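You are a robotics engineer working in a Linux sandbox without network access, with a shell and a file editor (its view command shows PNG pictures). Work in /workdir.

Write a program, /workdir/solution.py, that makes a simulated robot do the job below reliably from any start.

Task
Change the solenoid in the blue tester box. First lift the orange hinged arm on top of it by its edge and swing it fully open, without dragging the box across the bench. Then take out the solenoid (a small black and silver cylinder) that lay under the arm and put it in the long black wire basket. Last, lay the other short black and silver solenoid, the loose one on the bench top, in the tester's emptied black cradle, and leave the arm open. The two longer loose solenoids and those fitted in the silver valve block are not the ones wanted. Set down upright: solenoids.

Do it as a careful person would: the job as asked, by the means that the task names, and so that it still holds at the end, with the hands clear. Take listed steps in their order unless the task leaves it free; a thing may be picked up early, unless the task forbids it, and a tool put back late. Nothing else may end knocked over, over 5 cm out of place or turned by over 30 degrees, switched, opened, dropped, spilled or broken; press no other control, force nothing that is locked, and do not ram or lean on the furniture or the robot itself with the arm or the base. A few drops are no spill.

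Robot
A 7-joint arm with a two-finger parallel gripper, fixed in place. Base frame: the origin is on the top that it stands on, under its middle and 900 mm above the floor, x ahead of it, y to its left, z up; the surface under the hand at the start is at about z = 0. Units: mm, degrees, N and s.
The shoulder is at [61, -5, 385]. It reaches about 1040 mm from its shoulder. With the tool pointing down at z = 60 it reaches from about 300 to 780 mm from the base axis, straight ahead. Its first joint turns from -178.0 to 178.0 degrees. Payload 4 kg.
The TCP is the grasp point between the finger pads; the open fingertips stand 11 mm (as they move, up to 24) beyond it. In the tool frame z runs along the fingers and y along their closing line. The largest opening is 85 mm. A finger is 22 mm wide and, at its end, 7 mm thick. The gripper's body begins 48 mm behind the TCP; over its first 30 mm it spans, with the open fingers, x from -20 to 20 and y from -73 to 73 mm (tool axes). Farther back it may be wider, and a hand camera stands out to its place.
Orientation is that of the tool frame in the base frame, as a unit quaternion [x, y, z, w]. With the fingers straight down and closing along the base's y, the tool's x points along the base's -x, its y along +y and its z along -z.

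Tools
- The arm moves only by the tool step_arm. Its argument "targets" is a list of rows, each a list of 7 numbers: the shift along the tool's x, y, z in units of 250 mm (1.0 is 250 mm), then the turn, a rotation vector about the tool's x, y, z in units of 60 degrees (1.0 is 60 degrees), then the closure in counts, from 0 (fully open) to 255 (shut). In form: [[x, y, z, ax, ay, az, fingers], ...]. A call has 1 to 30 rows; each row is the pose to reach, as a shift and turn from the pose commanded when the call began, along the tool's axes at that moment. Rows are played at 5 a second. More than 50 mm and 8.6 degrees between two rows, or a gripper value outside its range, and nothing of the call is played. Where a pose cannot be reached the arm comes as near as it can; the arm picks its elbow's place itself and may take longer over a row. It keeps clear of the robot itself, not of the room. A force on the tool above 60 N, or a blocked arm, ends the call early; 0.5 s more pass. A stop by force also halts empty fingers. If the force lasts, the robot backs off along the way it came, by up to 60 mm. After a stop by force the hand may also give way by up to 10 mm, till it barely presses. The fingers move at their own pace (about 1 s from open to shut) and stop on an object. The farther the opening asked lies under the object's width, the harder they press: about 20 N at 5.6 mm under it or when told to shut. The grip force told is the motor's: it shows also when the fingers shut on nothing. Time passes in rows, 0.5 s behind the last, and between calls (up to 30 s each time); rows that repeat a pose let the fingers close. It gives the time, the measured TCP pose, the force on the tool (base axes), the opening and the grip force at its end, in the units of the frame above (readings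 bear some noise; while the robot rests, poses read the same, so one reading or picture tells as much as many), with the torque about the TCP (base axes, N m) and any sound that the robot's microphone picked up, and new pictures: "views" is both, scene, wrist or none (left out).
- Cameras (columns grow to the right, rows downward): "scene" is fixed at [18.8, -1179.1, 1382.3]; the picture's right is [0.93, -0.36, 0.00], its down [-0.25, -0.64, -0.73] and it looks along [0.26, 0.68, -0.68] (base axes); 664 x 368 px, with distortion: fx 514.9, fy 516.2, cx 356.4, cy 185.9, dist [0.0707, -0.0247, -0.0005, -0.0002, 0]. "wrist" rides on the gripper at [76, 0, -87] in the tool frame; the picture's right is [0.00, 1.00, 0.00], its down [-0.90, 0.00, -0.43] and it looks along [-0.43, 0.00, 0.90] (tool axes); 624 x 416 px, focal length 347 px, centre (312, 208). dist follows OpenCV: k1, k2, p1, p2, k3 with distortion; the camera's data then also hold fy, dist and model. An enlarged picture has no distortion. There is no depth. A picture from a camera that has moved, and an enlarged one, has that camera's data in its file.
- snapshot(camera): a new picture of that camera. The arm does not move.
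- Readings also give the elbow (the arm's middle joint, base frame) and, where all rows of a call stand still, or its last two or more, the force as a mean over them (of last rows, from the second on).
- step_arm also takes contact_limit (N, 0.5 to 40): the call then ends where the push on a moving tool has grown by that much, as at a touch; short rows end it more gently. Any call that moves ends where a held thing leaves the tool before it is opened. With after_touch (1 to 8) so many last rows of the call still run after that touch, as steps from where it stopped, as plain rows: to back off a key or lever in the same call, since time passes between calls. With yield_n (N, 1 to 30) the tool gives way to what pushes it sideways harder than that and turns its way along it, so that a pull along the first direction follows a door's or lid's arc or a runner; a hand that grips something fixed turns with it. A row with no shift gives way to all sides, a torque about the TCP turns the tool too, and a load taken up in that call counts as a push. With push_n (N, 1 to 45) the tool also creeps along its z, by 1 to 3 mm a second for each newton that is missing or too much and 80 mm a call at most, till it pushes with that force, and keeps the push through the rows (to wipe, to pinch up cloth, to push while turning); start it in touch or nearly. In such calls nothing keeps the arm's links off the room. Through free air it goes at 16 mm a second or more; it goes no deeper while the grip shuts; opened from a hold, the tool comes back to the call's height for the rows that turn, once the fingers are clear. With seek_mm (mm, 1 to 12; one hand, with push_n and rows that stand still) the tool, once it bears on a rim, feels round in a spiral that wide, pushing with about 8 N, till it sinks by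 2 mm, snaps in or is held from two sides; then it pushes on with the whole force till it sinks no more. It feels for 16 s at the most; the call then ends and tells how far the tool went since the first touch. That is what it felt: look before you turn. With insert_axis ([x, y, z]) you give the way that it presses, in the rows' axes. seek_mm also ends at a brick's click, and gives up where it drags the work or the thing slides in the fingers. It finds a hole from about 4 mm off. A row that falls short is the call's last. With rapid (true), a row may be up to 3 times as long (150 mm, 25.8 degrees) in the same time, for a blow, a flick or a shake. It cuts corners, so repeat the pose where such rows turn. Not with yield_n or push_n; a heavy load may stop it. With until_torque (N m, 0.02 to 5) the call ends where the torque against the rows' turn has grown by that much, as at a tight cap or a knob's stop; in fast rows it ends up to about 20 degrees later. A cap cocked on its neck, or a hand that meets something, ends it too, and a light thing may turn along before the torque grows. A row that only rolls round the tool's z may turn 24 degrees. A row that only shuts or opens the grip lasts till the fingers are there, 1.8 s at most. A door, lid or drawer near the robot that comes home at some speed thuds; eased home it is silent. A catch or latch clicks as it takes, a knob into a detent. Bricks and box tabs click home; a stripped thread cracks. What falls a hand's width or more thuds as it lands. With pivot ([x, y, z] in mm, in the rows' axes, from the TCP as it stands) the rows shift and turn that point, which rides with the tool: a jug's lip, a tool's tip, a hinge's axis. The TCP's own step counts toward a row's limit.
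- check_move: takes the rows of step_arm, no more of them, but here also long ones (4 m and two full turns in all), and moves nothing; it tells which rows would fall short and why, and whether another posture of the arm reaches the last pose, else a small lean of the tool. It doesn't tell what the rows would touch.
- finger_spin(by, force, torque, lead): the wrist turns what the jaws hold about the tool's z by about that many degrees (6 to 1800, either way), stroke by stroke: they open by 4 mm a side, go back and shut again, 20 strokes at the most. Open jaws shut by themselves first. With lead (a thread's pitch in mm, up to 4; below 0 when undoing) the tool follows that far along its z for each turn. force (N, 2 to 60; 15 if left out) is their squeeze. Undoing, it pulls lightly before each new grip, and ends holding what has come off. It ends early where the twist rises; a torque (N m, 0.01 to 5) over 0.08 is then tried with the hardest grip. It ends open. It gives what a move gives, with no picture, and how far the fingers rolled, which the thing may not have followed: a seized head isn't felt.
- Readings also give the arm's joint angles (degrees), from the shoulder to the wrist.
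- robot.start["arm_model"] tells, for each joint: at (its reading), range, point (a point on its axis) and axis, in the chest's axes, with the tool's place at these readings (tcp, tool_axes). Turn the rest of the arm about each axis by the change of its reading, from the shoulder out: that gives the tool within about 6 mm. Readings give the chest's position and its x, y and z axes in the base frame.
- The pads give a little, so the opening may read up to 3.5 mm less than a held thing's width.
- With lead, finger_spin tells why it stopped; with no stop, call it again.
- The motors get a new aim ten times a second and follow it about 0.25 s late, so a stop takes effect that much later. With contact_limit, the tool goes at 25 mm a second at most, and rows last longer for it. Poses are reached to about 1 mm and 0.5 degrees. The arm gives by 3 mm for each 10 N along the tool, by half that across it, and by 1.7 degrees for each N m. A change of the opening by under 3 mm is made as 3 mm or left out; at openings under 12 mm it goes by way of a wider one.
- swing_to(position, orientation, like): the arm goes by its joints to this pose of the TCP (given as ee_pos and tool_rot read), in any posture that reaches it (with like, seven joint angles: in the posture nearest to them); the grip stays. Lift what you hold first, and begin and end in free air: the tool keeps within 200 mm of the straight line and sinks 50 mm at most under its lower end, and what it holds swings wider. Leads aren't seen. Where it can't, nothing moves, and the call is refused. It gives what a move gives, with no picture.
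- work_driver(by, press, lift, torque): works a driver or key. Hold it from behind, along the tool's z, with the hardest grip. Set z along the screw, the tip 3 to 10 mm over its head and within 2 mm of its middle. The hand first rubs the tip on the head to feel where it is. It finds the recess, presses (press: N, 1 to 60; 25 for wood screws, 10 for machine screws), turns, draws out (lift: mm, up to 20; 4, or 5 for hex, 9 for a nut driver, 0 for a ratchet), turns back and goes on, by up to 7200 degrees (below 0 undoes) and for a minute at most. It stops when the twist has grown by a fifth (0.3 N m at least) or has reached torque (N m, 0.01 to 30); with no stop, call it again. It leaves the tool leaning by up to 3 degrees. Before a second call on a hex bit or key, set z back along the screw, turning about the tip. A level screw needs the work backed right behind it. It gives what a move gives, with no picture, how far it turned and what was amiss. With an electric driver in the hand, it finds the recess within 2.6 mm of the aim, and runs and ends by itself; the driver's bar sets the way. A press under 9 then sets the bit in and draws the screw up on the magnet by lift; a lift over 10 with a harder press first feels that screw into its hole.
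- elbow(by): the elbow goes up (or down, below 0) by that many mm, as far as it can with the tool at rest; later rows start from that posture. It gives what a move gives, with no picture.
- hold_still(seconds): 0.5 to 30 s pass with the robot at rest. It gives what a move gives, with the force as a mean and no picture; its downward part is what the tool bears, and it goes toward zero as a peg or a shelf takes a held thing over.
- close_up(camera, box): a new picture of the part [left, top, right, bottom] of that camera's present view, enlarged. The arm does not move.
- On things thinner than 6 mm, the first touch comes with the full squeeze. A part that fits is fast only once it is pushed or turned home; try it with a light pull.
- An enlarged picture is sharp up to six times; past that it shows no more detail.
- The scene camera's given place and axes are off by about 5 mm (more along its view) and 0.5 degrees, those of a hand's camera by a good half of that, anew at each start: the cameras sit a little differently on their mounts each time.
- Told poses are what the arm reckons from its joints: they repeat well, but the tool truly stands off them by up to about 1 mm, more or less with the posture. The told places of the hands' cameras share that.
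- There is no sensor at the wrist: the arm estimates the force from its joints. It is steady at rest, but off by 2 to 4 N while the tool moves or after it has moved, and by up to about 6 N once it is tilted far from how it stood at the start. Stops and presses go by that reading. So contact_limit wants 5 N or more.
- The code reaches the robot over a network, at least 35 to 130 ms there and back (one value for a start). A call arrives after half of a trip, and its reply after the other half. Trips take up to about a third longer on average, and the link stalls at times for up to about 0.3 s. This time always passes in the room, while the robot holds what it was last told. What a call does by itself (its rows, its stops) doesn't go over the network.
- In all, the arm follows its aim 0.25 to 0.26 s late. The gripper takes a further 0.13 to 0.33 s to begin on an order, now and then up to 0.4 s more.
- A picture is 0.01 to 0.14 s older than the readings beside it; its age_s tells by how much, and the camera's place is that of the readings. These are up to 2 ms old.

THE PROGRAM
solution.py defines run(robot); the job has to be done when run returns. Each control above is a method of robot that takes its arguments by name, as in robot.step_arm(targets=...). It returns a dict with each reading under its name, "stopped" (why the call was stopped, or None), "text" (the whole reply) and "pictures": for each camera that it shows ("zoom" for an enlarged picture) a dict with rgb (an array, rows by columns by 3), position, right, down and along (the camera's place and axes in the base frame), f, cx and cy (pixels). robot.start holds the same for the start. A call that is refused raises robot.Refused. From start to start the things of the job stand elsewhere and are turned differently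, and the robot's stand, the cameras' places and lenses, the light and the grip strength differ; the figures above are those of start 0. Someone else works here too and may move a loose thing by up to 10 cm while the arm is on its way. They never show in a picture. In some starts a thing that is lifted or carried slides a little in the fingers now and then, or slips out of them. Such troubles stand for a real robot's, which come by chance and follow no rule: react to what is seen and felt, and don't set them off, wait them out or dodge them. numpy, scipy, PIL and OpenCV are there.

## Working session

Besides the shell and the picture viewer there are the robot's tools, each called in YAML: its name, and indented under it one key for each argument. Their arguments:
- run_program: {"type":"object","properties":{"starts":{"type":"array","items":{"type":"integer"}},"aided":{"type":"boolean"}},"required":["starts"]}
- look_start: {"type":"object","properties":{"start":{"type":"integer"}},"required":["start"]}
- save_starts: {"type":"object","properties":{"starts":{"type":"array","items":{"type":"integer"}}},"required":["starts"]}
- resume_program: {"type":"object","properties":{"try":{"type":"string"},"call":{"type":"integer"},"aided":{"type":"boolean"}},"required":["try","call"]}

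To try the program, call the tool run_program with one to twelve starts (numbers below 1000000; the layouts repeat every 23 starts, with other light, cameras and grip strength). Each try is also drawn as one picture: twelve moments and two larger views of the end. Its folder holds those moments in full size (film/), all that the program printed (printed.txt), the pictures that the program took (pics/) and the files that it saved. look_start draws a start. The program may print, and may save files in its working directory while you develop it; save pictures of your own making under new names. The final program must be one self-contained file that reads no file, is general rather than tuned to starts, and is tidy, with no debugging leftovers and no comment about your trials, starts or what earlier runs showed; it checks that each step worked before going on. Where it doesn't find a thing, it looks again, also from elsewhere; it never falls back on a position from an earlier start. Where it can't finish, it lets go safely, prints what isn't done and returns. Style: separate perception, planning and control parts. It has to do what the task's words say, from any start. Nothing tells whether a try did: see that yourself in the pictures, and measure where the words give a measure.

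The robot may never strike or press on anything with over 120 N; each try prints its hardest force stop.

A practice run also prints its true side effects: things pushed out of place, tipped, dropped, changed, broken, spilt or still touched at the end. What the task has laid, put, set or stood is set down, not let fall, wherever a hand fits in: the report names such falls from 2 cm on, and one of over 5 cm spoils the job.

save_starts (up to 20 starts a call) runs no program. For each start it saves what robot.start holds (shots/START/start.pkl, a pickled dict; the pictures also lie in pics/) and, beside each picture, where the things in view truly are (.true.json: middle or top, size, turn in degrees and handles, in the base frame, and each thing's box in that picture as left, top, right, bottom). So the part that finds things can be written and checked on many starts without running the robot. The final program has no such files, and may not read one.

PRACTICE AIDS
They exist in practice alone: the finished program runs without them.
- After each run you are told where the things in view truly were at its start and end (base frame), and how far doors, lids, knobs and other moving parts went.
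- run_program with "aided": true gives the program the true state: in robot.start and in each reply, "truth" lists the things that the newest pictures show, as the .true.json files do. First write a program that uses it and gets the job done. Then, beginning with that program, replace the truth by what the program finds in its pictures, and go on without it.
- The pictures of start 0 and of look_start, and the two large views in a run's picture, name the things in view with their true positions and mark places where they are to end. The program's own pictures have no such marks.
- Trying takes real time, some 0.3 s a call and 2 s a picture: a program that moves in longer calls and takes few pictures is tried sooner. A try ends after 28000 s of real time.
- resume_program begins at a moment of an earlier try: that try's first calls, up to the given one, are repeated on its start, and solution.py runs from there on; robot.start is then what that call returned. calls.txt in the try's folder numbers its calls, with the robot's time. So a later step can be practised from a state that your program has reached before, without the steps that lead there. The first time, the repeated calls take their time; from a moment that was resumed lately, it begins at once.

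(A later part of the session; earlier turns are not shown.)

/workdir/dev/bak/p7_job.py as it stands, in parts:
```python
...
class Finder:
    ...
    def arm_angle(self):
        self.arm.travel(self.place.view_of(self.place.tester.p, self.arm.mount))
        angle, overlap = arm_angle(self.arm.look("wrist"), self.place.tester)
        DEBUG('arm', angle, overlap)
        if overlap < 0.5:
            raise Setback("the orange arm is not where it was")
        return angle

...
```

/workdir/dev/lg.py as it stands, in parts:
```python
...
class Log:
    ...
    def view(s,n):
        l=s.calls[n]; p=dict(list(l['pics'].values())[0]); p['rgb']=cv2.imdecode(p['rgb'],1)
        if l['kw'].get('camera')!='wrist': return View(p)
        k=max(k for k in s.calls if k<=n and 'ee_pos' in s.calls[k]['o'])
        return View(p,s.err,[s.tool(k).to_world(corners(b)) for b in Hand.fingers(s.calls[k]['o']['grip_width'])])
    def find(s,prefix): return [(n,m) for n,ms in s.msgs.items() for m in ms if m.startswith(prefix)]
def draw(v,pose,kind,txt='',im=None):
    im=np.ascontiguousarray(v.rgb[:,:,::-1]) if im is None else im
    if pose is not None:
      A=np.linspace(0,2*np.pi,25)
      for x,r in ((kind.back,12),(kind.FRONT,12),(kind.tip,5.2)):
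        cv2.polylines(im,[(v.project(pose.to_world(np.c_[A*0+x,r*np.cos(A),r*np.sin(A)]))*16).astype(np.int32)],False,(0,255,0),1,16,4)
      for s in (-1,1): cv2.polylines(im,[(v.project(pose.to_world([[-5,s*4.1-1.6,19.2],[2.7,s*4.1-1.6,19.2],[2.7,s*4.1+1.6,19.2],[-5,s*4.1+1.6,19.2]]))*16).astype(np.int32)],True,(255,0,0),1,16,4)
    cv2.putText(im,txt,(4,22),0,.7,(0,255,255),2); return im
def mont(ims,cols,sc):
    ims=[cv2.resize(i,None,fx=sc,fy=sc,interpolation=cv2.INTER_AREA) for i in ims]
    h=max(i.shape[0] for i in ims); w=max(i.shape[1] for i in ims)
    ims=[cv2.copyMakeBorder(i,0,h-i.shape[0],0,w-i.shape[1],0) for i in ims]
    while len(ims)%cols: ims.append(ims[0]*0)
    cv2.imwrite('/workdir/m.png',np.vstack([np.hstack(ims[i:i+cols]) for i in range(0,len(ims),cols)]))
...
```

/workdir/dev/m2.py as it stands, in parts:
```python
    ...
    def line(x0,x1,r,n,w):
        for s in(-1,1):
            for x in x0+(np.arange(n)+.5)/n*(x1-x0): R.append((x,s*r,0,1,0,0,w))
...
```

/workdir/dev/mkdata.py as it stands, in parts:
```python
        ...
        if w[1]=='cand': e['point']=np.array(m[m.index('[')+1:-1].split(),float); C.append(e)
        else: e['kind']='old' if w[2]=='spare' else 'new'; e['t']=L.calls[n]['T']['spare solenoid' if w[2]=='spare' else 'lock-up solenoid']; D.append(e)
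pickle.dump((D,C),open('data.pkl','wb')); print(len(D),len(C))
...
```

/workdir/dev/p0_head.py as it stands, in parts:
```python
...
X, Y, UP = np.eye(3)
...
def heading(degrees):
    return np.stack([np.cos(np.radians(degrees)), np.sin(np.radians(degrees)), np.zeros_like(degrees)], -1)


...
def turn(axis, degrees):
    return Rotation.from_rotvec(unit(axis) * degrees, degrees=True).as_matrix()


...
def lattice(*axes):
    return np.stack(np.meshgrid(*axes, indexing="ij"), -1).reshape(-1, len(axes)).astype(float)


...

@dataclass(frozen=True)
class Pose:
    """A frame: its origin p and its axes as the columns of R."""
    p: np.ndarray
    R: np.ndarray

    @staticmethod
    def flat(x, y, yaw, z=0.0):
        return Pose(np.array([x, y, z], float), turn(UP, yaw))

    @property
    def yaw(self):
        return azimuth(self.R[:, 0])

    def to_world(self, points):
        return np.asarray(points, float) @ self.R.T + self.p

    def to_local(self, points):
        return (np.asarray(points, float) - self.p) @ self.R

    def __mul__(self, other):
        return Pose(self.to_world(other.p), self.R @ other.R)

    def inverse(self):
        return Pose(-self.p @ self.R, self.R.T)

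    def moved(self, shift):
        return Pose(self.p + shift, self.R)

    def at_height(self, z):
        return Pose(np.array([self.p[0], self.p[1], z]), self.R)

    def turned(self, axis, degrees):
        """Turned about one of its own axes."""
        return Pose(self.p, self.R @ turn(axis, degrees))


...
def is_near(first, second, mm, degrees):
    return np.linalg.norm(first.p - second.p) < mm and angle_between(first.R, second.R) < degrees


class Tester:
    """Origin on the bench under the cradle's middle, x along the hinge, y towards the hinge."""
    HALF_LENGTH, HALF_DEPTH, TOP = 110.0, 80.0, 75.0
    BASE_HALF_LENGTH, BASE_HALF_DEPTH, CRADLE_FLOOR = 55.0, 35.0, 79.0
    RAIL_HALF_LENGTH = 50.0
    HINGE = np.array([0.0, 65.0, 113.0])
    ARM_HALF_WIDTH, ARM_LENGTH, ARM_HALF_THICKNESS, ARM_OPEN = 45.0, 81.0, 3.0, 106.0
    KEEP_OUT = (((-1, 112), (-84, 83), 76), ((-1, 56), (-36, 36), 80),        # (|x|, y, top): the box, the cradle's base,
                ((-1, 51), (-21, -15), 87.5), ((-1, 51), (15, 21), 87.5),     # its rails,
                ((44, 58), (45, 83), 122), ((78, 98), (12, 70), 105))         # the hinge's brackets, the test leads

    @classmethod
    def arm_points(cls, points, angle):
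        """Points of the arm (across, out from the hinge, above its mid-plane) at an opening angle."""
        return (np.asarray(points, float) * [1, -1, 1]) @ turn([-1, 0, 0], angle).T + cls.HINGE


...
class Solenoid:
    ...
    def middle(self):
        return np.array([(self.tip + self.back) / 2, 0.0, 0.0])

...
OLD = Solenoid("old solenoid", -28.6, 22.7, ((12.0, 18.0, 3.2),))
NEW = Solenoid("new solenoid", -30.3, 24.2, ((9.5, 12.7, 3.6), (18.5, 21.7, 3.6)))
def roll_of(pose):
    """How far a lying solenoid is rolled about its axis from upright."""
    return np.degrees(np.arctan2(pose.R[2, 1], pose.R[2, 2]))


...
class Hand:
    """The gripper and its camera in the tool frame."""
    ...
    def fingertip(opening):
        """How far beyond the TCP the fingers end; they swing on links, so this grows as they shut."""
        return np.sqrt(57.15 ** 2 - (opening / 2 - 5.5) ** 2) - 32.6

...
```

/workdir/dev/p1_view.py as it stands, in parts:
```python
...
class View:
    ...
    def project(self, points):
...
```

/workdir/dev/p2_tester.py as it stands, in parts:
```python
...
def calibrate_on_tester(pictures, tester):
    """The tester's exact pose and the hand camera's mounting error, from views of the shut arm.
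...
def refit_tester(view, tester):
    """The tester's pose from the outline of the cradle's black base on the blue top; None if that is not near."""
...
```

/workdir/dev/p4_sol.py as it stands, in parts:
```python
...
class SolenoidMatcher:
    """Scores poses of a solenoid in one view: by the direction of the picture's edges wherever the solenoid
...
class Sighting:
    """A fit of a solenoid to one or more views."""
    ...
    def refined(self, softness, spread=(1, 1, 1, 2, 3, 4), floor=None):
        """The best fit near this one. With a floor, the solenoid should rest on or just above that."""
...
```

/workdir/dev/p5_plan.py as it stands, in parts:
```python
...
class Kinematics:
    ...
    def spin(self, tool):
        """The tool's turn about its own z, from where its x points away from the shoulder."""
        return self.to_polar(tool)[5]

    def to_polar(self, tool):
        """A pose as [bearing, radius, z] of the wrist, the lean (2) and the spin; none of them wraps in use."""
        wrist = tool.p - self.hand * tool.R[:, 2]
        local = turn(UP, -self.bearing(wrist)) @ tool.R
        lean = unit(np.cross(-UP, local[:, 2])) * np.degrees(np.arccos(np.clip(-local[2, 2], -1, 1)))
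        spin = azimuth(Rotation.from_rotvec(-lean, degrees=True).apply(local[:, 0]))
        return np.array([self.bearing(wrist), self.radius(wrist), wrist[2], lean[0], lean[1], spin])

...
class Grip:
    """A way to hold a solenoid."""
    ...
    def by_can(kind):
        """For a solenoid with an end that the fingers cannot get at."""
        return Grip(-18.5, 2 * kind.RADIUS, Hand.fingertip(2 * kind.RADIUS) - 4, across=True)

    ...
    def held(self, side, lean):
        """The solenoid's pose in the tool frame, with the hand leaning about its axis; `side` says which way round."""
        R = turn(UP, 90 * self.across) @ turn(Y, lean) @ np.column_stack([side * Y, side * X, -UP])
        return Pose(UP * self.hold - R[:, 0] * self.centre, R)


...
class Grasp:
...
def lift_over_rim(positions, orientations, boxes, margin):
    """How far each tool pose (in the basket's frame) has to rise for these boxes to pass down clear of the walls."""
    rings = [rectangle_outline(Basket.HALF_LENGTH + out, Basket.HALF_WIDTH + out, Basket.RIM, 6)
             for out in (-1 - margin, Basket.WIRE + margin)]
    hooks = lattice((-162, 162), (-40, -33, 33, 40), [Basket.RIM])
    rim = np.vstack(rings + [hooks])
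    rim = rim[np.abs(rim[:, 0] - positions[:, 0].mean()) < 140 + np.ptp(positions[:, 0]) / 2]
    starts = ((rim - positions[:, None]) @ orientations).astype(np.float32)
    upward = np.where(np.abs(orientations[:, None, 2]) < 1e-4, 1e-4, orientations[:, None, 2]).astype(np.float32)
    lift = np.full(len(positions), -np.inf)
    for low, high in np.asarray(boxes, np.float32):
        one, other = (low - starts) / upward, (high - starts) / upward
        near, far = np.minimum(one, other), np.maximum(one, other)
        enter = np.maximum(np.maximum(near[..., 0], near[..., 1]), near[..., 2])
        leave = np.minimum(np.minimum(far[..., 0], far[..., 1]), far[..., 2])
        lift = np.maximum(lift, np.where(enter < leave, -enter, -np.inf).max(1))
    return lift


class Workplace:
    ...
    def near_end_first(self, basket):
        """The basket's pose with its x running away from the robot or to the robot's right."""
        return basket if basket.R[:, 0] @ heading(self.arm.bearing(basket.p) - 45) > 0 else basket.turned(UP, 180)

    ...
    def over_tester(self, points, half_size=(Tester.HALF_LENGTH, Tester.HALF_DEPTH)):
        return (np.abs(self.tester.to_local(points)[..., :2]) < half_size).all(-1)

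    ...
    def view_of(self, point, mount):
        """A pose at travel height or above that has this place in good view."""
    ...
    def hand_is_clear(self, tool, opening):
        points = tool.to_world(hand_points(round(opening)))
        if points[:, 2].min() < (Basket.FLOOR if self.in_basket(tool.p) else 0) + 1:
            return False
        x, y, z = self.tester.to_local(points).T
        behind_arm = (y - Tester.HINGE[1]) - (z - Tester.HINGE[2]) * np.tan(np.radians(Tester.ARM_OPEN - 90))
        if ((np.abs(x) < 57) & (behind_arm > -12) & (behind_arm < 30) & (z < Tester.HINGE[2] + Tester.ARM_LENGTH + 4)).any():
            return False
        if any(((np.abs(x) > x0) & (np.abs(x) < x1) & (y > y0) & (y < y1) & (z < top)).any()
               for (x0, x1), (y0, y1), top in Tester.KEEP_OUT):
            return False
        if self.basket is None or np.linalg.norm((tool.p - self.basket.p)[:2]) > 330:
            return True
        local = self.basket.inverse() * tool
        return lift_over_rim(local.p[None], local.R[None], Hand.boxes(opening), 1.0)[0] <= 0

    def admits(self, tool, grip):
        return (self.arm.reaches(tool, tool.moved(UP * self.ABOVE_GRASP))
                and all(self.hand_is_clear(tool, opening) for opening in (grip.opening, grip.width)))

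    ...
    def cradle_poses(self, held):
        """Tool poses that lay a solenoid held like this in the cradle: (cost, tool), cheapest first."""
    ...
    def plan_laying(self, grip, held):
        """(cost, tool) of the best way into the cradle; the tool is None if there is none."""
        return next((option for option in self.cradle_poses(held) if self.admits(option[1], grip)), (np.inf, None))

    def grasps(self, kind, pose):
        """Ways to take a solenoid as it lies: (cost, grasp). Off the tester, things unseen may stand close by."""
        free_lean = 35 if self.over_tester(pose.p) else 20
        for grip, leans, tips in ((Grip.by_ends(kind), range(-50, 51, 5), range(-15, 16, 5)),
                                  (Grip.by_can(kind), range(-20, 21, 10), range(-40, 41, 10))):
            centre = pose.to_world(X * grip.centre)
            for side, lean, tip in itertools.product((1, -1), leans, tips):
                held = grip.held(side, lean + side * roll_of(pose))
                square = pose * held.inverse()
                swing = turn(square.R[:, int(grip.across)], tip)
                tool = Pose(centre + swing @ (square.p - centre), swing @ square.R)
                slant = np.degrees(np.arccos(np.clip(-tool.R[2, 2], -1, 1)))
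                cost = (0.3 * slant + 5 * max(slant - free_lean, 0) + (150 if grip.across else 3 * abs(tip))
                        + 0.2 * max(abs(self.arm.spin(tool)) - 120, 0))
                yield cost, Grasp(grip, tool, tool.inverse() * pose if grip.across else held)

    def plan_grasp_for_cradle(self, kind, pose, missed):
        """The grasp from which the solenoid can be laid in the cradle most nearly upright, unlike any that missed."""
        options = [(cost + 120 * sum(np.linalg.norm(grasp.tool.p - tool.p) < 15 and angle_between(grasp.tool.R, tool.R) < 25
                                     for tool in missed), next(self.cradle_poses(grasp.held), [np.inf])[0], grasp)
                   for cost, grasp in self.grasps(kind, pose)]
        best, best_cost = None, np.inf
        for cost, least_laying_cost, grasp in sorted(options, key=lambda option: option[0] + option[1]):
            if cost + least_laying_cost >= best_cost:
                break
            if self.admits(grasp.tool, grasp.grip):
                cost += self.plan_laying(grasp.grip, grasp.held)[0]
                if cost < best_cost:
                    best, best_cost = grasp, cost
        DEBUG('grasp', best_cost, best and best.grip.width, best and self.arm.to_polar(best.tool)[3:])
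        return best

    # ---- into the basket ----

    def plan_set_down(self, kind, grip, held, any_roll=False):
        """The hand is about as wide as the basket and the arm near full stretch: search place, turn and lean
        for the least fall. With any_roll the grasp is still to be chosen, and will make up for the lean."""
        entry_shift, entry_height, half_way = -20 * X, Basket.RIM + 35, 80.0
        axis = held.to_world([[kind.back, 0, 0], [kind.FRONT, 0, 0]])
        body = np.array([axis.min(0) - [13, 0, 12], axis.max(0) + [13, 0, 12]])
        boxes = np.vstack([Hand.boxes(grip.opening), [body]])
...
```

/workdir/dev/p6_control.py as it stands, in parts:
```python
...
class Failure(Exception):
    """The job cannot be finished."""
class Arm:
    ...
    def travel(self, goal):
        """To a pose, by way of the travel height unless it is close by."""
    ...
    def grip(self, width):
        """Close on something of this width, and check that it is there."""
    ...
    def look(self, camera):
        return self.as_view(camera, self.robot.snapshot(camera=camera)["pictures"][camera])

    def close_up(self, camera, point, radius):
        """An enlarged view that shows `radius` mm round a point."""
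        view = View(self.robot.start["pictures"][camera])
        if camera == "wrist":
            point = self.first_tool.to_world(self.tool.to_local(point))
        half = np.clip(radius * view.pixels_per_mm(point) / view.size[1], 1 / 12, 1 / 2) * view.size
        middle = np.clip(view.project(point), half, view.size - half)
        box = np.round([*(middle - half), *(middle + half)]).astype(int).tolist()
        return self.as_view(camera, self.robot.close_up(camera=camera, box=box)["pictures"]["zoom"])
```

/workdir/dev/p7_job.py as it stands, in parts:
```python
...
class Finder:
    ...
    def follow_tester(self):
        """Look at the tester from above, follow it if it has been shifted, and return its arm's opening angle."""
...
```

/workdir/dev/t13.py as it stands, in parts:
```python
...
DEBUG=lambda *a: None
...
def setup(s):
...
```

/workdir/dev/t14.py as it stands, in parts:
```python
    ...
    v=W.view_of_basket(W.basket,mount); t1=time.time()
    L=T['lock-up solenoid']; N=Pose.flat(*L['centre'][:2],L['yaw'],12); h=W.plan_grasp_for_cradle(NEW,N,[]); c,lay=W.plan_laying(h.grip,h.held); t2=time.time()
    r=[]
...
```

View /workdir/m.png

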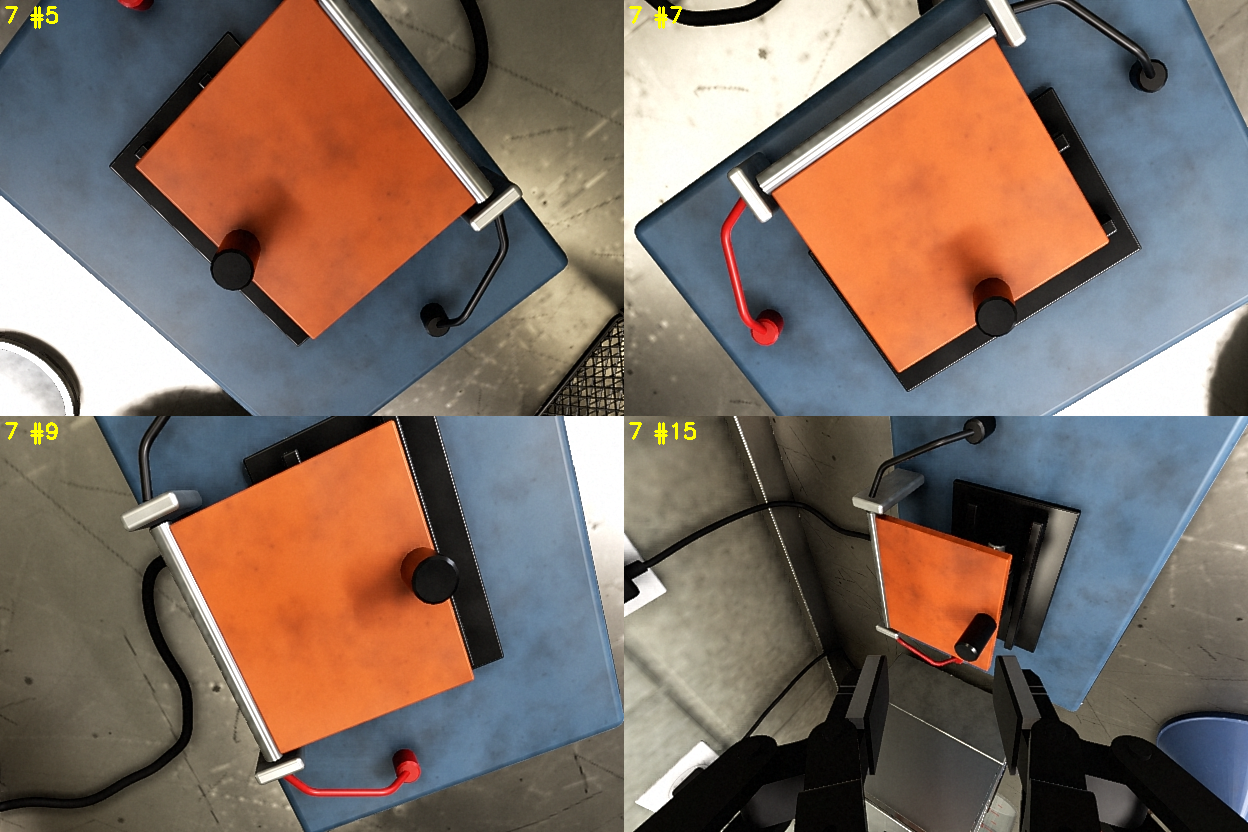

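```bash
cd /workdir/dev; cat > t34.py <<'E'
from lg import *
import re
H0=Tester.HINGE.copy()
runs=['015_start0','015_start3','015_start7','015_start10']
Ls=[Log(r) for r in runs]
def nums(m): return [float(x) for x in re.findall(r'-?\d+\.?\d*',m)]
def calpics(L):
    ns=[n for n,c in L.calls.items() if c['name']=='close_up'][:3]
    return [L.view(n).picture for n in ns]
for dz,hw,ln in ((0,45,81),(-2.5,45,81),(0,44.5,80.5),(-2.5,44.5,80.5),(2,44.5,80.5),(0,44,80)):
    Tester.HINGE=H0+[0,0,dz]; Tester.ARM_HALF_WIDTH=hw; Tester.ARM_LENGTH=ln
    print('== dz',dz,hw,ln)
    for L in Ls:
        t,e,mis=calibrate_on_tester(calpics(L),L.tester); L.err=e
        out=[]
        for n,m in L.find('confirm')[:3]:
            v=nums(m); kind=OLD if [mm for k,mm in L.find('fit') if k<=n][-1].split()[2]=='old' else NEW
            pose=Pose(np.array(v[:3]),Rotation.from_euler('ZYX',v[3:6],degrees=True).as_matrix())
            n0=[k for k,mm in L.find('fit') if k<=n][-1]
            ms=[SolenoidMatcher(L.view(k),pose.p) for k in (n0,n)]
            tz=91 if pose.p[2]>50 else 12
            T=L.calls[n]['T']['spare solenoid' if kind is OLD else 'lock-up solenoid']
            r=[Sighting(kind,pose,0,mm).refined(0.9,(1,1,2,2,3,4)).refined(0.6,(1,1,2,2,3,4)).refined(0.4) for mm in ((ms[1],),tuple(ms))]
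            out.append(f'{kind.name[:3]} {r[0].pose.p[2]-tz:.1f}/{r[1].pose.p[2]-tz:.1f}({r[1].score:.0f}) {r[1].pose.to_world(kind.middle+[0,0,3.5])[:2]-T["centre"][:2]}')
        print(L.name[4:],t.p[:2],e,f'{mis:.3f}',*out)
E
export OMP_NUM_THREADS=1 OPENBLAS_NUM_THREADS=1; time python t34.py
```

```text
== dz 0 45 81
start0 [439.  198.6] [-0.5  2.7 -6.4  0.2  0.3  0. ] 0.141 old 4.3/4.8(52) [-0.   0.7] new 2.1/2.9(53) [0.9 0.3] new 3.8/6.2(52) [-0.1 -1. ]
start3 [543.7  91.1] [ 2.   0.7 -9.3  0.   0.1  0. ] 0.068 old 3.8/1.3(48) [-0.7 -0.5] new 2.9/2.2(55) [-0.8 -0.7]
start7 [543.3  91.4] [-2.1  3.1 -6.6  0.2  0.1 -0. ] 0.070 old 3.7/5.5(50) [-1.8 -0.9] old 4.1/3.8(54) [-2.4 -0.5] new 3.1/1.0(42) [-0.9 -0. ]
start10 [473.9  91.1] [ -0.4   0.8 -12.6  -0.2   0.3   0. ] 0.121 old 2.4/3.0(56) [-0.7 -0.8] old 2.8/2.6(55) [-0.2 -0.5] new -1.6/-2.7(30) [-59.8 -54.4]
== dz -2.5 45 81
start0 [439.  198.5] [-0.5  1.6 -4.2  0.2  0.3  0. ] 0.141 old 1.9/2.1(54) [-0.1  0.6] new -0.3/1.1(52) [1.  0.4] new 1.7/1.7(52) [ 0.3 -0.5]
start3 [543.7  91.2] [ 2.  -0.4 -7.   0.   0.1  0. ] 0.068 old 1.4/0.3(50) [-1.1 -0.7] new 0.7/-0.0(55) [-0.8 -0.7]
start7 [543.3  91.3] [-2.1  1.9 -4.4  0.2  0.1 -0. ] 0.069 old 1.3/2.2(52) [-1.6 -0.9] old 1.6/0.6(53) [-2.3 -0.5] new 0.6/-0.6(44) [-0.9 -0.1]
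start10 [473.9  91.1] [ -0.4  -0.3 -10.4  -0.2   0.3   0. ] 0.122 old 0.2/0.0(55) [-0.7 -0.7] old 1.4/0.4(55) [-0.2 -0.6] new -4.2/-3.1(31) [-60.  -54.9]
== dz 0 44.5 80.5
start0 [439.  198.6] [-0.4  2.3 -4.   0.3  0.3  0. ] 0.113 old 1.9/2.3(54) [0.3 0.9] new -0.2/1.7(52) [0.8 0.4] new 1.4/3.3(52) [ 0.3 -0.6]
start3 [543.7  91.2] [ 2.1  0.3 -6.8  0.1  0.   0. ] 0.037 old 1.4/0.6(50) [-0.8 -0.5] new 0.6/0.5(55) [-0.9 -0.5]
start7 [543.3  91.3] [-1.9  2.7 -4.2  0.2  0.  -0. ] 0.041 old 1.4/2.6(51) [-1.4 -0.6] old 0.9/1.3(53) [-2.2 -0.4] new 1.0/0.2(44) [-0.8 -0.2]
start10 [473.9  91.1] [ -0.2   0.4 -10.1  -0.2   0.3   0.1] 0.092 old 0.3/0.9(56) [-0.5 -0.5] old 1.4/0.8(55) [-0.1 -0.4] new -4.3/-3.4(31) [-60.1 -54.4]
== dz -2.5 44.5 80.5
start0 [438.9 198.6] [-0.4  1.2 -1.7  0.2  0.3  0. ] 0.112 old -0.1/-0.4(54) [0.2 0.7] new -2.5/-0.1(51) [0.9 0.4] new -0.3/-1.1(50) [ 0.7 -0.1]
start3 [543.7  91.2] [ 2.1 -0.8 -4.6  0.1  0.   0. ] 0.038 old -0.8/-0.5(51) [-1.1 -0.8] new -1.7/-1.7(54) [-0.9 -0.4]
start7 [543.3  91.3] [-2.   1.5 -2.   0.2  0.  -0. ] 0.042 old -0.8/-0.5(52) [-1.2 -0.6] old -0.4/-2.4(52) [-1.9 -0.2] new -1.7/-1.4(47) [-0.9 -0.3]
start10 [473.9  91.1] [-0.2 -0.7 -7.9 -0.2  0.3  0.1] 0.095 old -2.5/-2.4(55) [-0.4 -0.4] old -1.6/-2.6(55) [ 0.2 -0.3] new -6.7/-6.9(30) [-60.  -54.3]
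== dz 2 44.5 80.5
start0 [439.  198.6] [-0.4  3.2 -5.8  0.3  0.3  0. ] 0.114 old 3.7/4.7(51) [0.2 0.9] new 1.7/3.2(53) [0.8 0.4] new 3.2/6.9(49) [-0. -1.]
start3 [543.7  91.2] [ 2.1  1.2 -8.6  0.1  0.   0. ] 0.037 old 3.4/1.4(49) [-0.5 -0.4] new 2.6/2.2(56) [-0.8 -0.5]
start7 [543.3  91.3] [-1.9  3.6 -6.   0.3  0.  -0. ] 0.041 old 3.6/5.1(49) [-1.5 -0.7] old 3.7/3.6(54) [-2.1 -0.3] new 2.9/1.4(43) [-0.8 -0. ]
start10 [473.9  91.1] [ -0.2   1.3 -11.9  -0.2   0.3   0.1] 0.092 old 2.4/3.3(56) [-0.6 -0.6] old 3.0/2.4(55) [ 0.  -0.3] new -2.3/-1.5(31) [-60.1 -54.5]
== dz 0 44 80
start0 [438.9 198.6] [-0.3  1.9 -1.6  0.3  0.3  0. ] 0.103 old -0.5/-0.3(54) [0.5 1. ] new -2.4/0.5(51) [0.7 0.6] new -1.0/0.6(52) [ 0.6 -0.2]
start3 [543.6  91.2] [ 2.2 -0.  -4.4  0.2 -0.   0. ] 0.060 old -0.5/-0.2(50) [-0.8 -0.5] new -1.7/-1.1(54) [-0.8 -0.2]
start7 [543.3  91.3] [-1.8  2.2 -1.8  0.3 -0.   0. ] 0.054 old -0.9/-0.3(52) [-1.  -0.4] old -1.4/-1.8(53) [-1.7 -0. ] new -1.3/-0.7(46) [-0.8 -0.2]
start10 [473.9  91.1] [-0.1 -0.  -7.7 -0.1  0.2  0.1] 0.103 old -1.6/-1.8(55) [-0.2 -0.2] old -1.7/-2.0(55) [ 0.4 -0. ] new -5.4/-6.0(31) [-60.1 -54.1]
real	1m5.604s
user	1m3.697s
sys	0m0.914s
```

```bash
cd /workdir/dev; cat t13.py t14.py; grep -n "ARM_HALF" p*.py | cut -c1-140
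```

```text
import pickle,time,warnings,sys
DEBUG=lambda *a: None
exec(''.join(open('/workdir/dev/'+f).read() for f in ('p0_head.py','p1_view.py','p2_tester.py','p3_basket.py','p4_sol.py','p5_plan.py')))
import json
np.set_printoptions(suppress=True,linewidth=200,precision=1)
LAY={0:(802,-19,173),1:(868,-75,-57),2:(920,-75,-38),3:(952,-55,149),4:(916,-106,-30),5:(875,51,-42),6:(916,-198,-75),7:(890,-99,-25),8:(969,-99,-46),17:(969,-99,-46),9:(914,-107,147),10:(851,-83,130),11:(880,-60,-61),12:(833,-171,-59),13:(914,-174,-30),14:(875,-109,104),15:(875,-100,120),16:(898,-28,-46),18:(956,-143,-35),19:(871,-94,-83),20:(819,-160,122),21:(870,-45,137),22:(779,474,-171)}
def setup(s):
    d=pickle.load(open(f'/workdir/shots/{s}/start.pkl','rb')); K=Kinematics(d)
    T={t['name']:t for t in json.load(open(f'/workdir/shots/{s}/pics/000_scene.true.json'))['things']}
    t=T['tester cradle']; W=Workplace(K); W.tester=Pose.flat(*t['top'][:2],t['yaw']); B=Pose.flat(*LAY[s%23])
    W.basket=B if B.R[:,1]@W.tester.R[:,1]>0 else B.turned(UP,180)
    tool=Pose(np.array(d['ee_pos']),Rotation.from_quat(d['tool_rot']).as_matrix()); mount=tool.inverse()*View(d['pictures']['wrist']).camera
    return K,W,T,mount
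if __name__=='__main__':
    K,W,T,mount=setup(4)
    o,way,sweep=plan_opening(W.tester)
    ns={}; exec(open('lib0.py').read()+open('kin0.py').read(),ns)
    u,v=W.tester.R[:,0],W.tester.R[:,1]; hinge=W.tester.to_world([30,65,113]); Z=UP
    def pose(al,th,d=11,gap=0,g=40):
        al,th=np.radians([al,th]); z=np.sin(th)*v-np.cos(th)*Z; n=np.cos(th)*v+np.sin(th)*Z
        E=hinge-78*(np.cos(al)*v-np.sin(al)*Z)-3*(np.sin(al)*v+np.cos(al)*Z)
        R=ns['rot'](n,22*np.sign(np.cross(z,-u)@n))@ns['frame'](z,u)
        return E+z*d-R[:,2]*ns['ext'](g)+n*(g/2-gap),R
    for k,al in ((0,0),(26,103)):
        p,R=pose(al,np.interp(al,[0,40,106],[30,30,-5])); print(p-sweep[k].p,angle_between(R,sweep[k].R),K.joints(sweep[k]))
    print(Hand.fingertip(51),ns['ext'](51))
    for lean in (0,20):
        for side in (1,-1):
            S=W.tester*Pose(np.array([11,0,91.]),np.eye(3)); t=S*Grip.by_ends(OLD).held(side,lean).inverse(); print(side,lean,np.linalg.det(t.R).round(),W.tester.R.T@t.R[:,0],W.tester.R.T@t.R[:,2],W.tester.to_local(t.p),W.admits(t,Grip.by_ends(OLD)))
from t13 import *
import t13
msgs=[]; t13.DEBUG=lambda *a: msgs.append(a)
for s in range(23):
    K,W,T,mount=setup(s); W.basket=W.near_end_first(W.basket); msgs.clear(); t0=time.time()
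    v=W.view_of_basket(W.basket,mount); t1=time.time()
    L=T['lock-up solenoid']; N=Pose.flat(*L['centre'][:2],L['yaw'],12); h=W.plan_grasp_for_cradle(NEW,N,[]); c,lay=W.plan_laying(h.grip,h.held); t2=time.time()
    r=[]
    for pose in (N.turned(X,108),W.tester*Pose.flat(3,0,0,91).turned(X,60),W.tester*Pose.flat(3,0,0,91).turned(X,-60),W.tester*Pose.flat(3,0,0,97).turned(Y,-16).turned(X,180),W.tester*Pose.flat(30,-35,-80,96).turned(Y,30),W.tester*Pose.flat(0,-97,0,12),W.tester*Pose.flat(0,-118,-90,12)):
        g=W.plan_grasp_for_cradle(NEW,pose,[]); r.append(g and (int(g.grip.width),round(roll_of(W.plan_laying(g.grip,g.held)[1]*g.held))))
    print(s,'view',v and W.basket.to_local((v*mount).p).round(),round(t1-t0,1),'new',K.to_polar(h.tool)[3:].round(),round(c),K.to_polar(lay)[3:].round(),round(t2-t1,1),r,round(time.time()-t2,1),len(list(W.side_views(N))),len(list(W.side_views(W.tester.at_height(91)))))
p0_head.py:125:    ARM_HALF_WIDTH, ARM_LENGTH, ARM_HALF_THICKNESS, ARM_OPEN = 45.0, 81.0, 3.0, 106.0
p2_tester.py:49:    half, length, thick = Tester.ARM_HALF_WIDTH, Tester.ARM_LENGTH, Tester.ARM_HALF_THICKNESS
p2_tester.py:118:        (-Tester.ARM_HALF_WIDTH - margin, Tester.ARM_HALF_WIDTH + margin), (3, Tester.ARM_LENGTH + margin), (-3, 3)), angle
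p5_plan.py:101:        edge = Tester.arm_points([self.BESIDE_KNOB, Tester.ARM_LENGTH, -Tester.ARM_HALF_THICKNESS], angle)
p7_job.py:22:        plate_middle = Tester.arm_points([0, Tester.ARM_LENGTH / 2, Tester.ARM_HALF_THICKNESS], 0)
```

```bash
cd /workdir/dev; cat > t35.py <<'E'
from t13 import *
K,W,T,mount=setup(7); W.basket=W.near_end_first(W.basket)
pose=Pose(np.array([505.,134.2,91.]),Rotation.from_euler('ZYX',[122.9,0,30.4],degrees=True).as_matrix())
print(W.tester.to_local(pose.p), pose.yaw-W.tester.yaw)
for z in (91,93.4):
  ok=[(c,g) for c,g in W.grasps(NEW,pose.at_height(z)) if W.admits(g.tool,g.grip)]
  print(z,len(ok),[(round(c),g.grip.width,W.plan_laying(g.grip,g.held)[0]) for c,g in ok[:10]])
g=Grip.by_can(NEW)
for side in (1,-1):
  for lean in (-20,-10,0,10,20): print(side,lean,W.plan_laying(g,g.held(side,lean))[0],end='; ')
E
python t35.py
```

```text
[-57.4   2.3  91. ] 167.90000000000003
91 0 []
93.4 0 []
1 -20 24.5; 1 -10 2.9999999999999925; 1 0 21.499999999999975; 1 10 7.999999999999993; 1 20 29.5; -1 -20 29.5; -1 -10 7.999999999999993; -1 0 21.499999999999975; -1 10 2.9999999999999925; -1 20 24.5; 
```

```bash
cd /workdir/dev; python - <<'E'
import re
def sub(f,a,b,c=1):
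    s=open(f).read(); assert s.count(a)>=1,(f,a); open(f,'w').write(s.replace(a,b) if c==0 else s.replace(a,b,c))
sub('p2_tester.py','''    half, length, thick = Tester.ARM_HALF_WIDTH, Tester.ARM_LENGTH, Tester.ARM_HALF_THICKNESS
''','''    half, length, thick = np.array([Tester.ARM_HALF_WIDTH, Tester.ARM_LENGTH, Tester.ARM_HALF_THICKNESS]) - Tester.ARM_BEVEL
''')
sub('p0_head.py','''    ARM_HALF_WIDTH, ARM_LENGTH, ARM_HALF_THICKNESS, ARM_OPEN = 45.0, 81.0, 3.0, 106.0
''','''    ARM_HALF_WIDTH, ARM_LENGTH, ARM_HALF_THICKNESS, ARM_BEVEL, ARM_OPEN = 45.0, 81.0, 3.0, 0.6, 106.0
''')
E
cat > t36.py <<'E'
from lg import *
# where are the plugs and leads? triangulate by drawing the keep-out boxes on views
ims=[]
for run,n in (('015_start7',131),('015_start7',133),('015_start7',119),('015_start7',15)):
    L=Log(run); v=L.view(n); im=draw(v,None,None,str(n))
    for sx in (-1,1):
        for p in ([88,22,75],[88,22,87],[88,22,100],[80,55,100],[55,70,113]):
            q=v.project(L.tester.to_world(np.array(p)*[sx,1,1])); cv2.circle(im,tuple(q.astype(int)),3,(0,255,0),-1)
    ims.append(im)
mont(ims,2,1)
E
python t36.py
```

```text
(no output)
```

View /workdir/m.png

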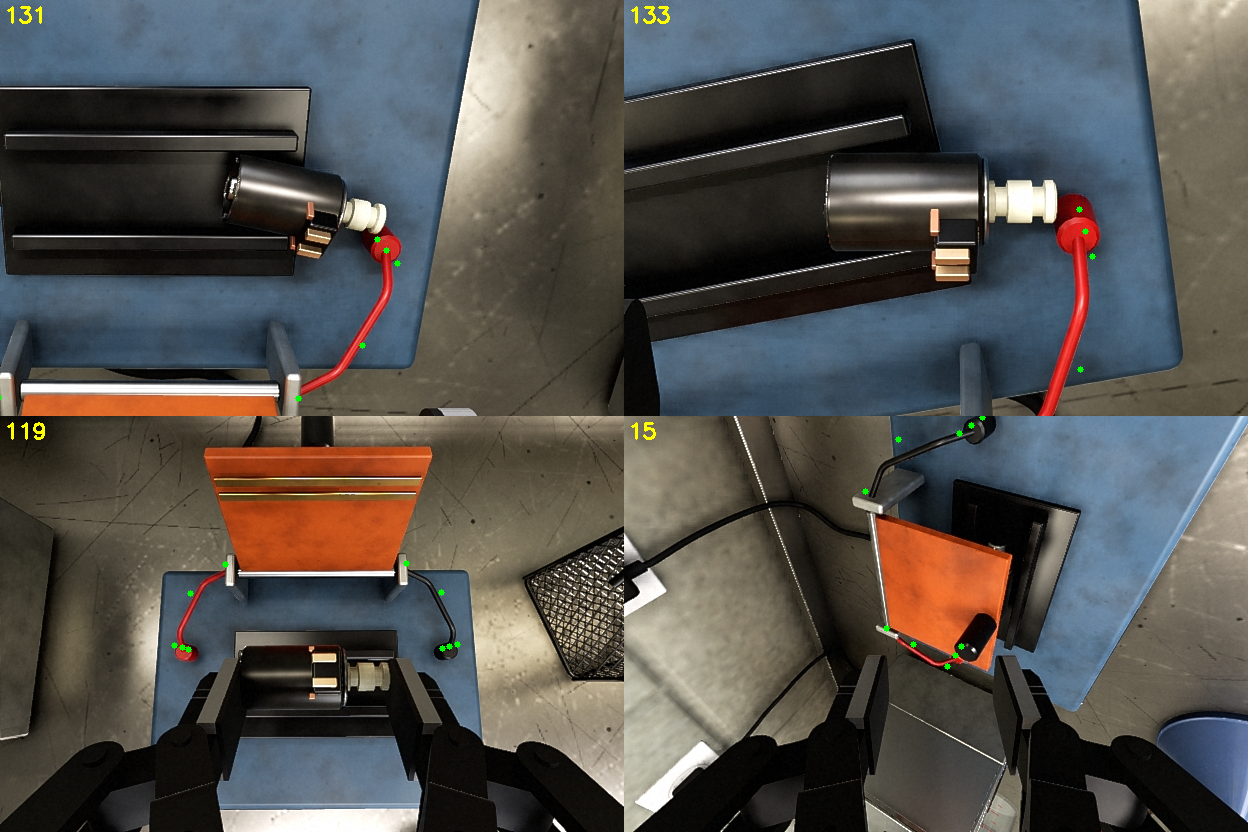

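```bash
cd /workdir/dev; cat > t36.py <<'E'
from lg import *
L=Log('015_start7')
def tri(obs):
    f=lambda p: np.concatenate([L.view(n).project(L.tester.to_world(p))-q for n,q in obs])
    r=least_squares(f,[-80,30,100]); return r.x,np.abs(r.fun).max()
print(tri([(131,(386,248)),(133,(454,235)),(119,(186,239))]))
print(tri([(131,(388,297)),(133,(458,307)),(119,(181,207))]))
print(tri([(131,(337,373)),(119,(205,164))]))
print(tri([(131,(300,391)),(119,(225,158))]))
E
python t36.py
```

```text
(array([-85.3,  18.5,  93.7]), np.float64(3.677482109197456))
(array([-83.7,  33.2, 104.4]), np.float64(3.678563372852068))
(array([-68.8,  61.6, 108.8]), np.float64(0.9393349515572709))
(array([-52.8,  61. , 122.3]), np.float64(0.4343332276091587))
```

```bash
cd /workdir/dev; cp p*.py bak/; cat > ed.py <<'E'
def sub(f,a,b):
    f='/workdir/dev/'+f; s=open(f).read(); assert s.count(a)==1,(f,s.count(a),a); open(f,'w').write(s.replace(a,b))
def between(f,a,z,b):
    f='/workdir/dev/'+f; s=open(f).read(); assert s.count(a)==1,(f,s.count(a),a); i=s.index(a); j=s.index(z,i+len(a)); open(f,'w').write(s[:i]+b+s[j:])
E
python - <<'E'
from ed import *
between('p0_head.py','    KEEP_OUT = ','\n    @classmethod','''    KEEP_OUT = (((-1, 112), (-84, 83), 76), ((-1, 56), (-36, 36), 80),     # (|x|, y, top): the box, the cradle's base,
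                ((-1, 51), (-21, -15), 87.5), ((-1, 51), (15, 21), 87.5),  # its rails,
                ((44, 58), (45, 83), 122),                                 # the hinge's brackets,
                ((78, 92), (13, 40), 108), ((58, 88), (40, 68), 116))      # the test leads
''')
between('p5_plan.py','@dataclass(frozen=True)\nclass Grip:','@dataclass(frozen=True)\nclass SetDown','''@dataclass(frozen=True)
class Grip:
    """A way to hold a solenoid."""
    centre: float         # along the solenoid, midway between the pads
    width: float
    hold: float           # from the TCP out to the solenoid's axis
    across: bool = False  # whether the fingers close across its axis, not along it
    play: float = 14.0    # how much wider than that they open

    @staticmethod
    def by_ends(kind):
        """The hand can lean far to either side, and so roll the solenoid upright."""
        return Grip(kind.middle[0], kind.length, Hand.fingertip(kind.length) - 5)

    @staticmethod
    def by_block(kind):
        """Less firm than by the ends, but the solenoid hangs out beyond the fingertips."""
        return Grip(0.0, kind.BLOCK_LENGTH, Hand.fingertip(kind.BLOCK_LENGTH) + kind.RADIUS + 1)

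    @staticmethod
    def by_can(kind, depth, play=14.0):
        """For a solenoid with an end that the fingers cannot get at; they reach `depth` past its axis."""
        return Grip(-18.5, 2 * kind.RADIUS, Hand.fingertip(2 * kind.RADIUS) - depth, True, play)

    @property
    def opening(self):
        return self.width + self.play

    def held(self, side, lean):
        """The solenoid's pose in the tool frame, with the hand leaning about its axis; `side` says which way round."""
        R = turn(UP, 90 * self.across) @ turn(Y, lean) @ np.column_stack([side * Y, side * X, -UP])
        return Pose(UP * self.hold - R[:, 0] * self.centre, R)


''')
between('p5_plan.py','    def grasps(self, kind, pose):','    # ---- into the basket','''    def grasps(self, kind, pose):
        """Ways to take a solenoid as it lies: (cost, grasp). The hand leans about the solenoid's axis, tips towards
        one of its ends and twists about the vertical; closing squares up a twist, and a tip along the fingers' line."""
        free_lean = 35 if self.over_tester(pose.p) else 20  # off the tester, things unseen may stand close by
        block_leans = [lean for lean in np.arange(-10, 11, 5) - roll_of(pose) if abs(lean) < self.MOST_LEAN]
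        can_leans, can_tips = range(-25, 26, 5), (0, -10, 10, -25, 25, -40, 40)
        for extra, grip, leans, tips, twists in (
                (0, Grip.by_ends(kind), range(-50, 51, 5), range(-15, 16, 5), (0, -6, 6, -12, 12)),
                (110, Grip.by_block(kind), block_leans, (0, -6, 6), (0, -10, 10, -20, 20)),
                (150, Grip.by_can(kind, 5), can_leans, can_tips, (0, -10, 10)),
                (150, Grip.by_can(kind, 5, play=28), can_leans, can_tips, (-22, 22, -35, 35)),
                (260, Grip.by_can(kind, 2), can_leans, can_tips, (0, -10, 10))):
            centre = pose.to_world(X * grip.centre)
            for side, lean, tip in itertools.product((1, -1), leans, tips):
                held = grip.held(side, side * (lean + roll_of(pose)))
                square = pose * held.inverse()
                swing = turn(square.R[:, int(grip.across)], tip)
                tool = Pose(centre + swing @ (square.p - centre), swing @ square.R)
                held = tool.inverse() * pose if grip.across else held
                slant = np.degrees(np.arccos(np.clip(-tool.R[2, 2], -1, 1)))
                cost = (extra + 0.3 * slant + 5 * max(slant - free_lean, 0) + (0 if grip.across else 3 * abs(tip))
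                        + 0.2 * max(abs(self.arm.spin(tool)) - 120, 0))
                for twist in twists:
                    swing = turn(UP, twist)
                    yield cost + 5 * abs(twist), Grasp(grip, Pose(centre + swing @ (tool.p - centre), swing @ tool.R), held)

    def plan_grasp_for_cradle(self, kind, pose, missed):
        """The grasp from which the solenoid can be laid in the cradle most nearly upright, unlike any that missed."""
        options = [(cost + 120 * sum(is_near(grasp.tool, tool, 15, 25) for tool in missed), grasp)
                   for cost, grasp in self.grasps(kind, pose)]
        best, best_cost = None, np.inf
        for cost, grasp in sorted(options, key=lambda option: option[0]):
            if cost >= best_cost:
                break
            if cost + next(self.cradle_poses(grasp.held), [np.inf])[0] < best_cost and self.admits(grasp.tool, grasp.grip):
                cost += self.plan_laying(grasp.grip, grasp.held)[0]
                if cost < best_cost:
                    best, best_cost = grasp, cost
        DEBUG('grasp', best_cost, best and best.grip.width, best and self.arm.to_polar(best.tool)[3:])
        return best

''')
sub('p5_plan.py','(behind_arm > -12)','(behind_arm > -10)')
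E
cat > t37.py <<'E'
from t13 import *
import t13
mode=sys.argv[1]; N=int(sys.argv[2]); rg=np.random.default_rng(1); res=[]; t0=time.time(); tm=0
for i in range(N):
    s=int(rg.integers(23)); K,W,T,mount=setup(s); W.basket=W.near_end_first(W.basket)
    while True:
        yaw,roll=rg.uniform(-180,180),rg.uniform(-108,108)
        if mode=='top': F=W.tester; xy=rg.uniform([-100,-70],[100,45]); z=87
        if mode=='side': F=W.tester; xy=rg.uniform([-170,-140],[170,100]); z=12
        if mode=='basket': F=W.basket; xy=rg.uniform([-150,-35],[-20,35]); z=16
        P=Pose.flat(*xy,yaw,z).turned(X,roll)
        ax=P.to_world(lattice(np.linspace(-28,5,8),[0],[0])); ring=np.vstack([ax+P.R[:,1]*0+12*heading(yaw+90)*k for k in (-1,1)]+[P.to_world([[23,0,0]])])
        if mode=='side' and ((np.abs(ring[:,0])<110)&(np.abs(ring[:,1])<83)).any(): continue
        if mode=='basket' and ((np.abs(ring[:,0])>178)|(np.abs(ring[:,1])>46)).any(): continue
        if mode=='top':
            if any(((np.abs(ring[:,0])>a)&(np.abs(ring[:,0])<b)&(ring[:,1]>c)&(ring[:,1]<d)).any() for (a,b),(c,d) in (((79,91),(14,26)),((45,55),(50,80)))): continue
            z=87
            for x,y,_ in ax:
                if abs(x)<55 and abs(y)<35: z=max(z,91)
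                dy=max(abs(abs(y)-18)-3,0)
                if abs(x)<50 and dy<12: z=max(z,87+np.sqrt(144-dy*dy))
            P=P.at_height(z)
        break
    t=time.time(); g=W.plan_grasp_for_cradle(NEW,F*P,[]); tm=max(tm,time.time()-t)
    res.append(None if g is None else (int(g.grip.width),int(g.grip.play)))
    if g is None or mode=='basket': print(s,P.p.round(),round(yaw),round(roll),res[-1])
import collections; print(collections.Counter(res),round(time.time()-t0),'max',round(tm,1))
E
export OMP_NUM_THREADS=1 OPENBLAS_NUM_THREADS=1; python t35.py 2>&1 | head -3 | cut -c1-300; (python t37.py top 60 > o1.txt &  python t37.py side 60 > o2.txt; wait); cat o1.txt o2.txt
```

```text
[-57.4   2.3  91. ] 167.90000000000003
91 9 [(100, 54.5, np.float64(14.120000000000003)), (85, 54.5, np.float64(14.120000000000003)), (69, 54.5, np.float64(14.120000000000003)), (86, 54.5, np.float64(14.120000000000003)), (85, 54.5, np.float64(16.820000000000018)), (86, 54.5, np.float64(33.32000000000002)), (110, 54.5, np.float64(14.1200
93.4 55 [(100, 54.5, np.float64(14.120000000000003)), (85, 54.5, np.float64(14.120000000000003)), (69, 54.5, np.float64(14.120000000000003)), (86, 54.5, np.float64(14.120000000000003)), (100, 54.5, np.float64(16.820000000000018)), (85, 54.5, np.float64(16.820000000000018)), (101, 54.5, np.float64(33
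11 [-67. -98.  12.] 149 3 None
Counter({(54, 14): 46, (24, 14): 12, None: 1, (10, 14): 1}) 36 max 1.9Traceback (most recent call last):
  File "/workdir/dev/t37.py", line 24, in <module>
    t=time.time(); g=W.plan_grasp_for_cradle(NEW,F*P,[]); tm=max(tm,time.time()-t)
                     ~~~~~~~~~~~~~~~~~~~~~~~^^^^^^^^^^^^
  File "<string>", line 1224, in plan_grasp_for_cradle
  File "<string>", line 1164, in admits
  File "<string>", line 1164, in <genexpr>
  File "<string>", line 1160, in hand_is_clear
  File "<string>", line 1047, in lift_over_rim
    return umr_maximum(a, axis, None, out, keepdims, initial, where)
ValueError: zero-size array to reduction operation maximum which has no identity
```

```bash
cd /workdir/dev; python - <<'E'
from ed import *
sub('p5_plan.py',"np.where(enter < leave, -enter, -np.inf).max(1))","np.where(enter < leave, -enter, -np.inf).max(1, initial=-np.inf))")
E
export OMP_NUM_THREADS=1 OPENBLAS_NUM_THREADS=1; (python t37.py top 120 > o1.txt &  python t37.py basket 40 > o2.txt; wait); cat o1.txt o2.txt
```

```text
12 [-62.  22.  87.] 66 62 None
1 [-58.  26.  87.] -92 58 None
7 [-79.   3.  87.] -86 -17 None
16 [-39.  45.  96.] 146 -104 None
4 [21. 23. 99.] -86 75 None
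3 [21. 29. 98.] -40 63 None
18 [-87.  41.  87.] -121 -103 None
6 [-82.  26.  87.] -153 -93 None
12 [26. 43. 99.] 132 90 None
Counter({(54, 14): 88, (24, 14): 16, None: 9, (10, 14): 6, (24, 28): 1}) 67 max 2.4
10 [-27. -13.  16.] 162 -77 None
11 [-97.   3.  16.] -28 71 None
1 [-107.   20.   16.] 91 8 None
0 [-133.   -7.   16.] -71 -10 None
20 [-114.   -1.   16.] -86 54 None
4 [-56.   3.  16.] 173 100 None
21 [-70.  29.  16.] 44 60 None
6 [-90. -31.  16.] -166 6 None
10 [-116.   24.   16.] 127 20 None
14 [-52. -25.  16.] 3 2 None
12 [-125.   21.   16.] 66 62 None
18 [-41. -15.  16.] 52 48 None
10 [-95.   6.  16.] -6 85 None
4 [-31.  23.  16.] -171 37 None
10 [-60. -22.  16.] -45 -40 None
20 [-116.   -6.   16.] -37 -107 None
14 [-56.  11.  16.] 48 -26 None
2 [-68.  22.  16.] -25 79 None
6 [-21. -18.  16.] 16 -66 None
7 [-101.   -6.   16.] 71 -80 None
11 [-41.  16.  16.] -16 19 (10, 14)
15 [-102.  -27.   16.] -49 -11 None
1 [-109.    5.   16.] -78 -40 None
4 [-47.  18.  16.] 170 59 None
16 [-133.    0.   16.] -4 -62 None
13 [-50.   2.  16.] 103 -44 None
20 [-112.   24.   16.] 167 -21 (10, 14)
3 [-126.   -8.   16.] -135 50 None
21 [-23.   9.  16.] 123 -24 None
5 [-110.   -7.   16.] 70 5 None
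16 [-51. -10.  16.] -108 105 None
21 [-100.    0.   16.] 51 -26 None
0 [-113.   17.   16.] -2 102 None
0 [-68. -10.  16.] 38 66 None
21 [-102.   -2.   16.] -170 -11 (10, 14)
17 [-77.  -8.  16.] -134 -60 None
15 [-55.   7.  16.] 38 78 None
18 [-49.   2.  16.] 167 9 None
19 [-62.   5.  16.] -168 -68 None
14 [-130.    1.   16.] -123 98 None
Counter({None: 37, (10, 14): 3}) 46 max 2.0
```

```bash
cd /workdir/dev; python - <<'E'
from ed import *
between('p7_job.py','    def follow_tester(self):','    def arm_is_at','''    def views_of_tester(self):
        """Views of the tester from above. It is followed if it has been shifted."""
        for look_from in (lambda point: self.place.view_of(point, self.arm.mount), self.place.overview):
            self.arm.travel(look_from(self.place.tester.p))
            view = self.arm.look("wrist")
            seen = refit_tester(view, self.place.tester)
            if seen is not None:
                if not is_near(seen, self.place.tester, 2, 1.5):
                    self.place.tester = seen
                yield view

    def opening_angle(self):
        for view in self.views_of_tester():
            angle, overlap = arm_angle(view, self.place.tester)
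            DEBUG('arm', angle, overlap)
            if overlap > 0.55:
                return angle
        raise Failure("the tester's orange arm is no longer to be seen")

''')
E
grep -n "refit\|^arm " ../runs/015_*/debug.txt | cut -d: -f1,3 | sed 's/..\/runs\/015_//; s/\/debug.txt//' | tr '\n' ';'
```

```text
start0:refit [-0.2 0.2] -0.30 0.33;start0:arm 3.00 0.95;start0:arm beside 2.00 0.89;start0:refit [0.0 0.4] -0.30 0.72;start0:arm 109.0 0.83;start0:refit [0.0 0.4] -0.30 0.80;start0:refit [-0.4 -0.9] -0.30 0.68;start0:refit [-0.4 -0.4] 0.00 0.72;start0:refit [-0.2 0.2] -0.30 0.69;start0:arm 109.0 0.85;start10:refit [-0.4 0.4] 0.00 0.34;start10:arm 2.00 0.94;start10:arm beside 2.00 0.87;start10:refit [-0.4 0.4] 0.00 0.70;start10:arm 109.0 0.87;start10:refit [-0.4 0.9] 0.00 0.71;start10:refit [-0.4 0.4] -0.30 0.68;start10:arm 109.0 0.88;start3:refit [0.1 0.1] -0.30 0.31;start3:arm 3.00 0.95;start3:arm beside 3.00 0.87;start3:refit [0.0 0.4] 0.00 0.68;start3:arm 108.0 0.88;start3:refit [0.2 0.2] 0.00 0.69;start3:refit [0.2 0.2] 0.00 0.71;start3:arm 107.0 0.86;start7:refit [0.0 0.0] -0.30 0.35;start7:arm 3.00 0.95;start7:arm beside 2.00 0.87;start7:refit [-0.2 0.2] 0.00 0.74;start7:arm 107.0 0.88;start7:refit [-43.1 3.4] -4.50 0.14;start7:refit [-0.2 0.6] 0.00 0.73;start7:arm 106.0 0.43;
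```

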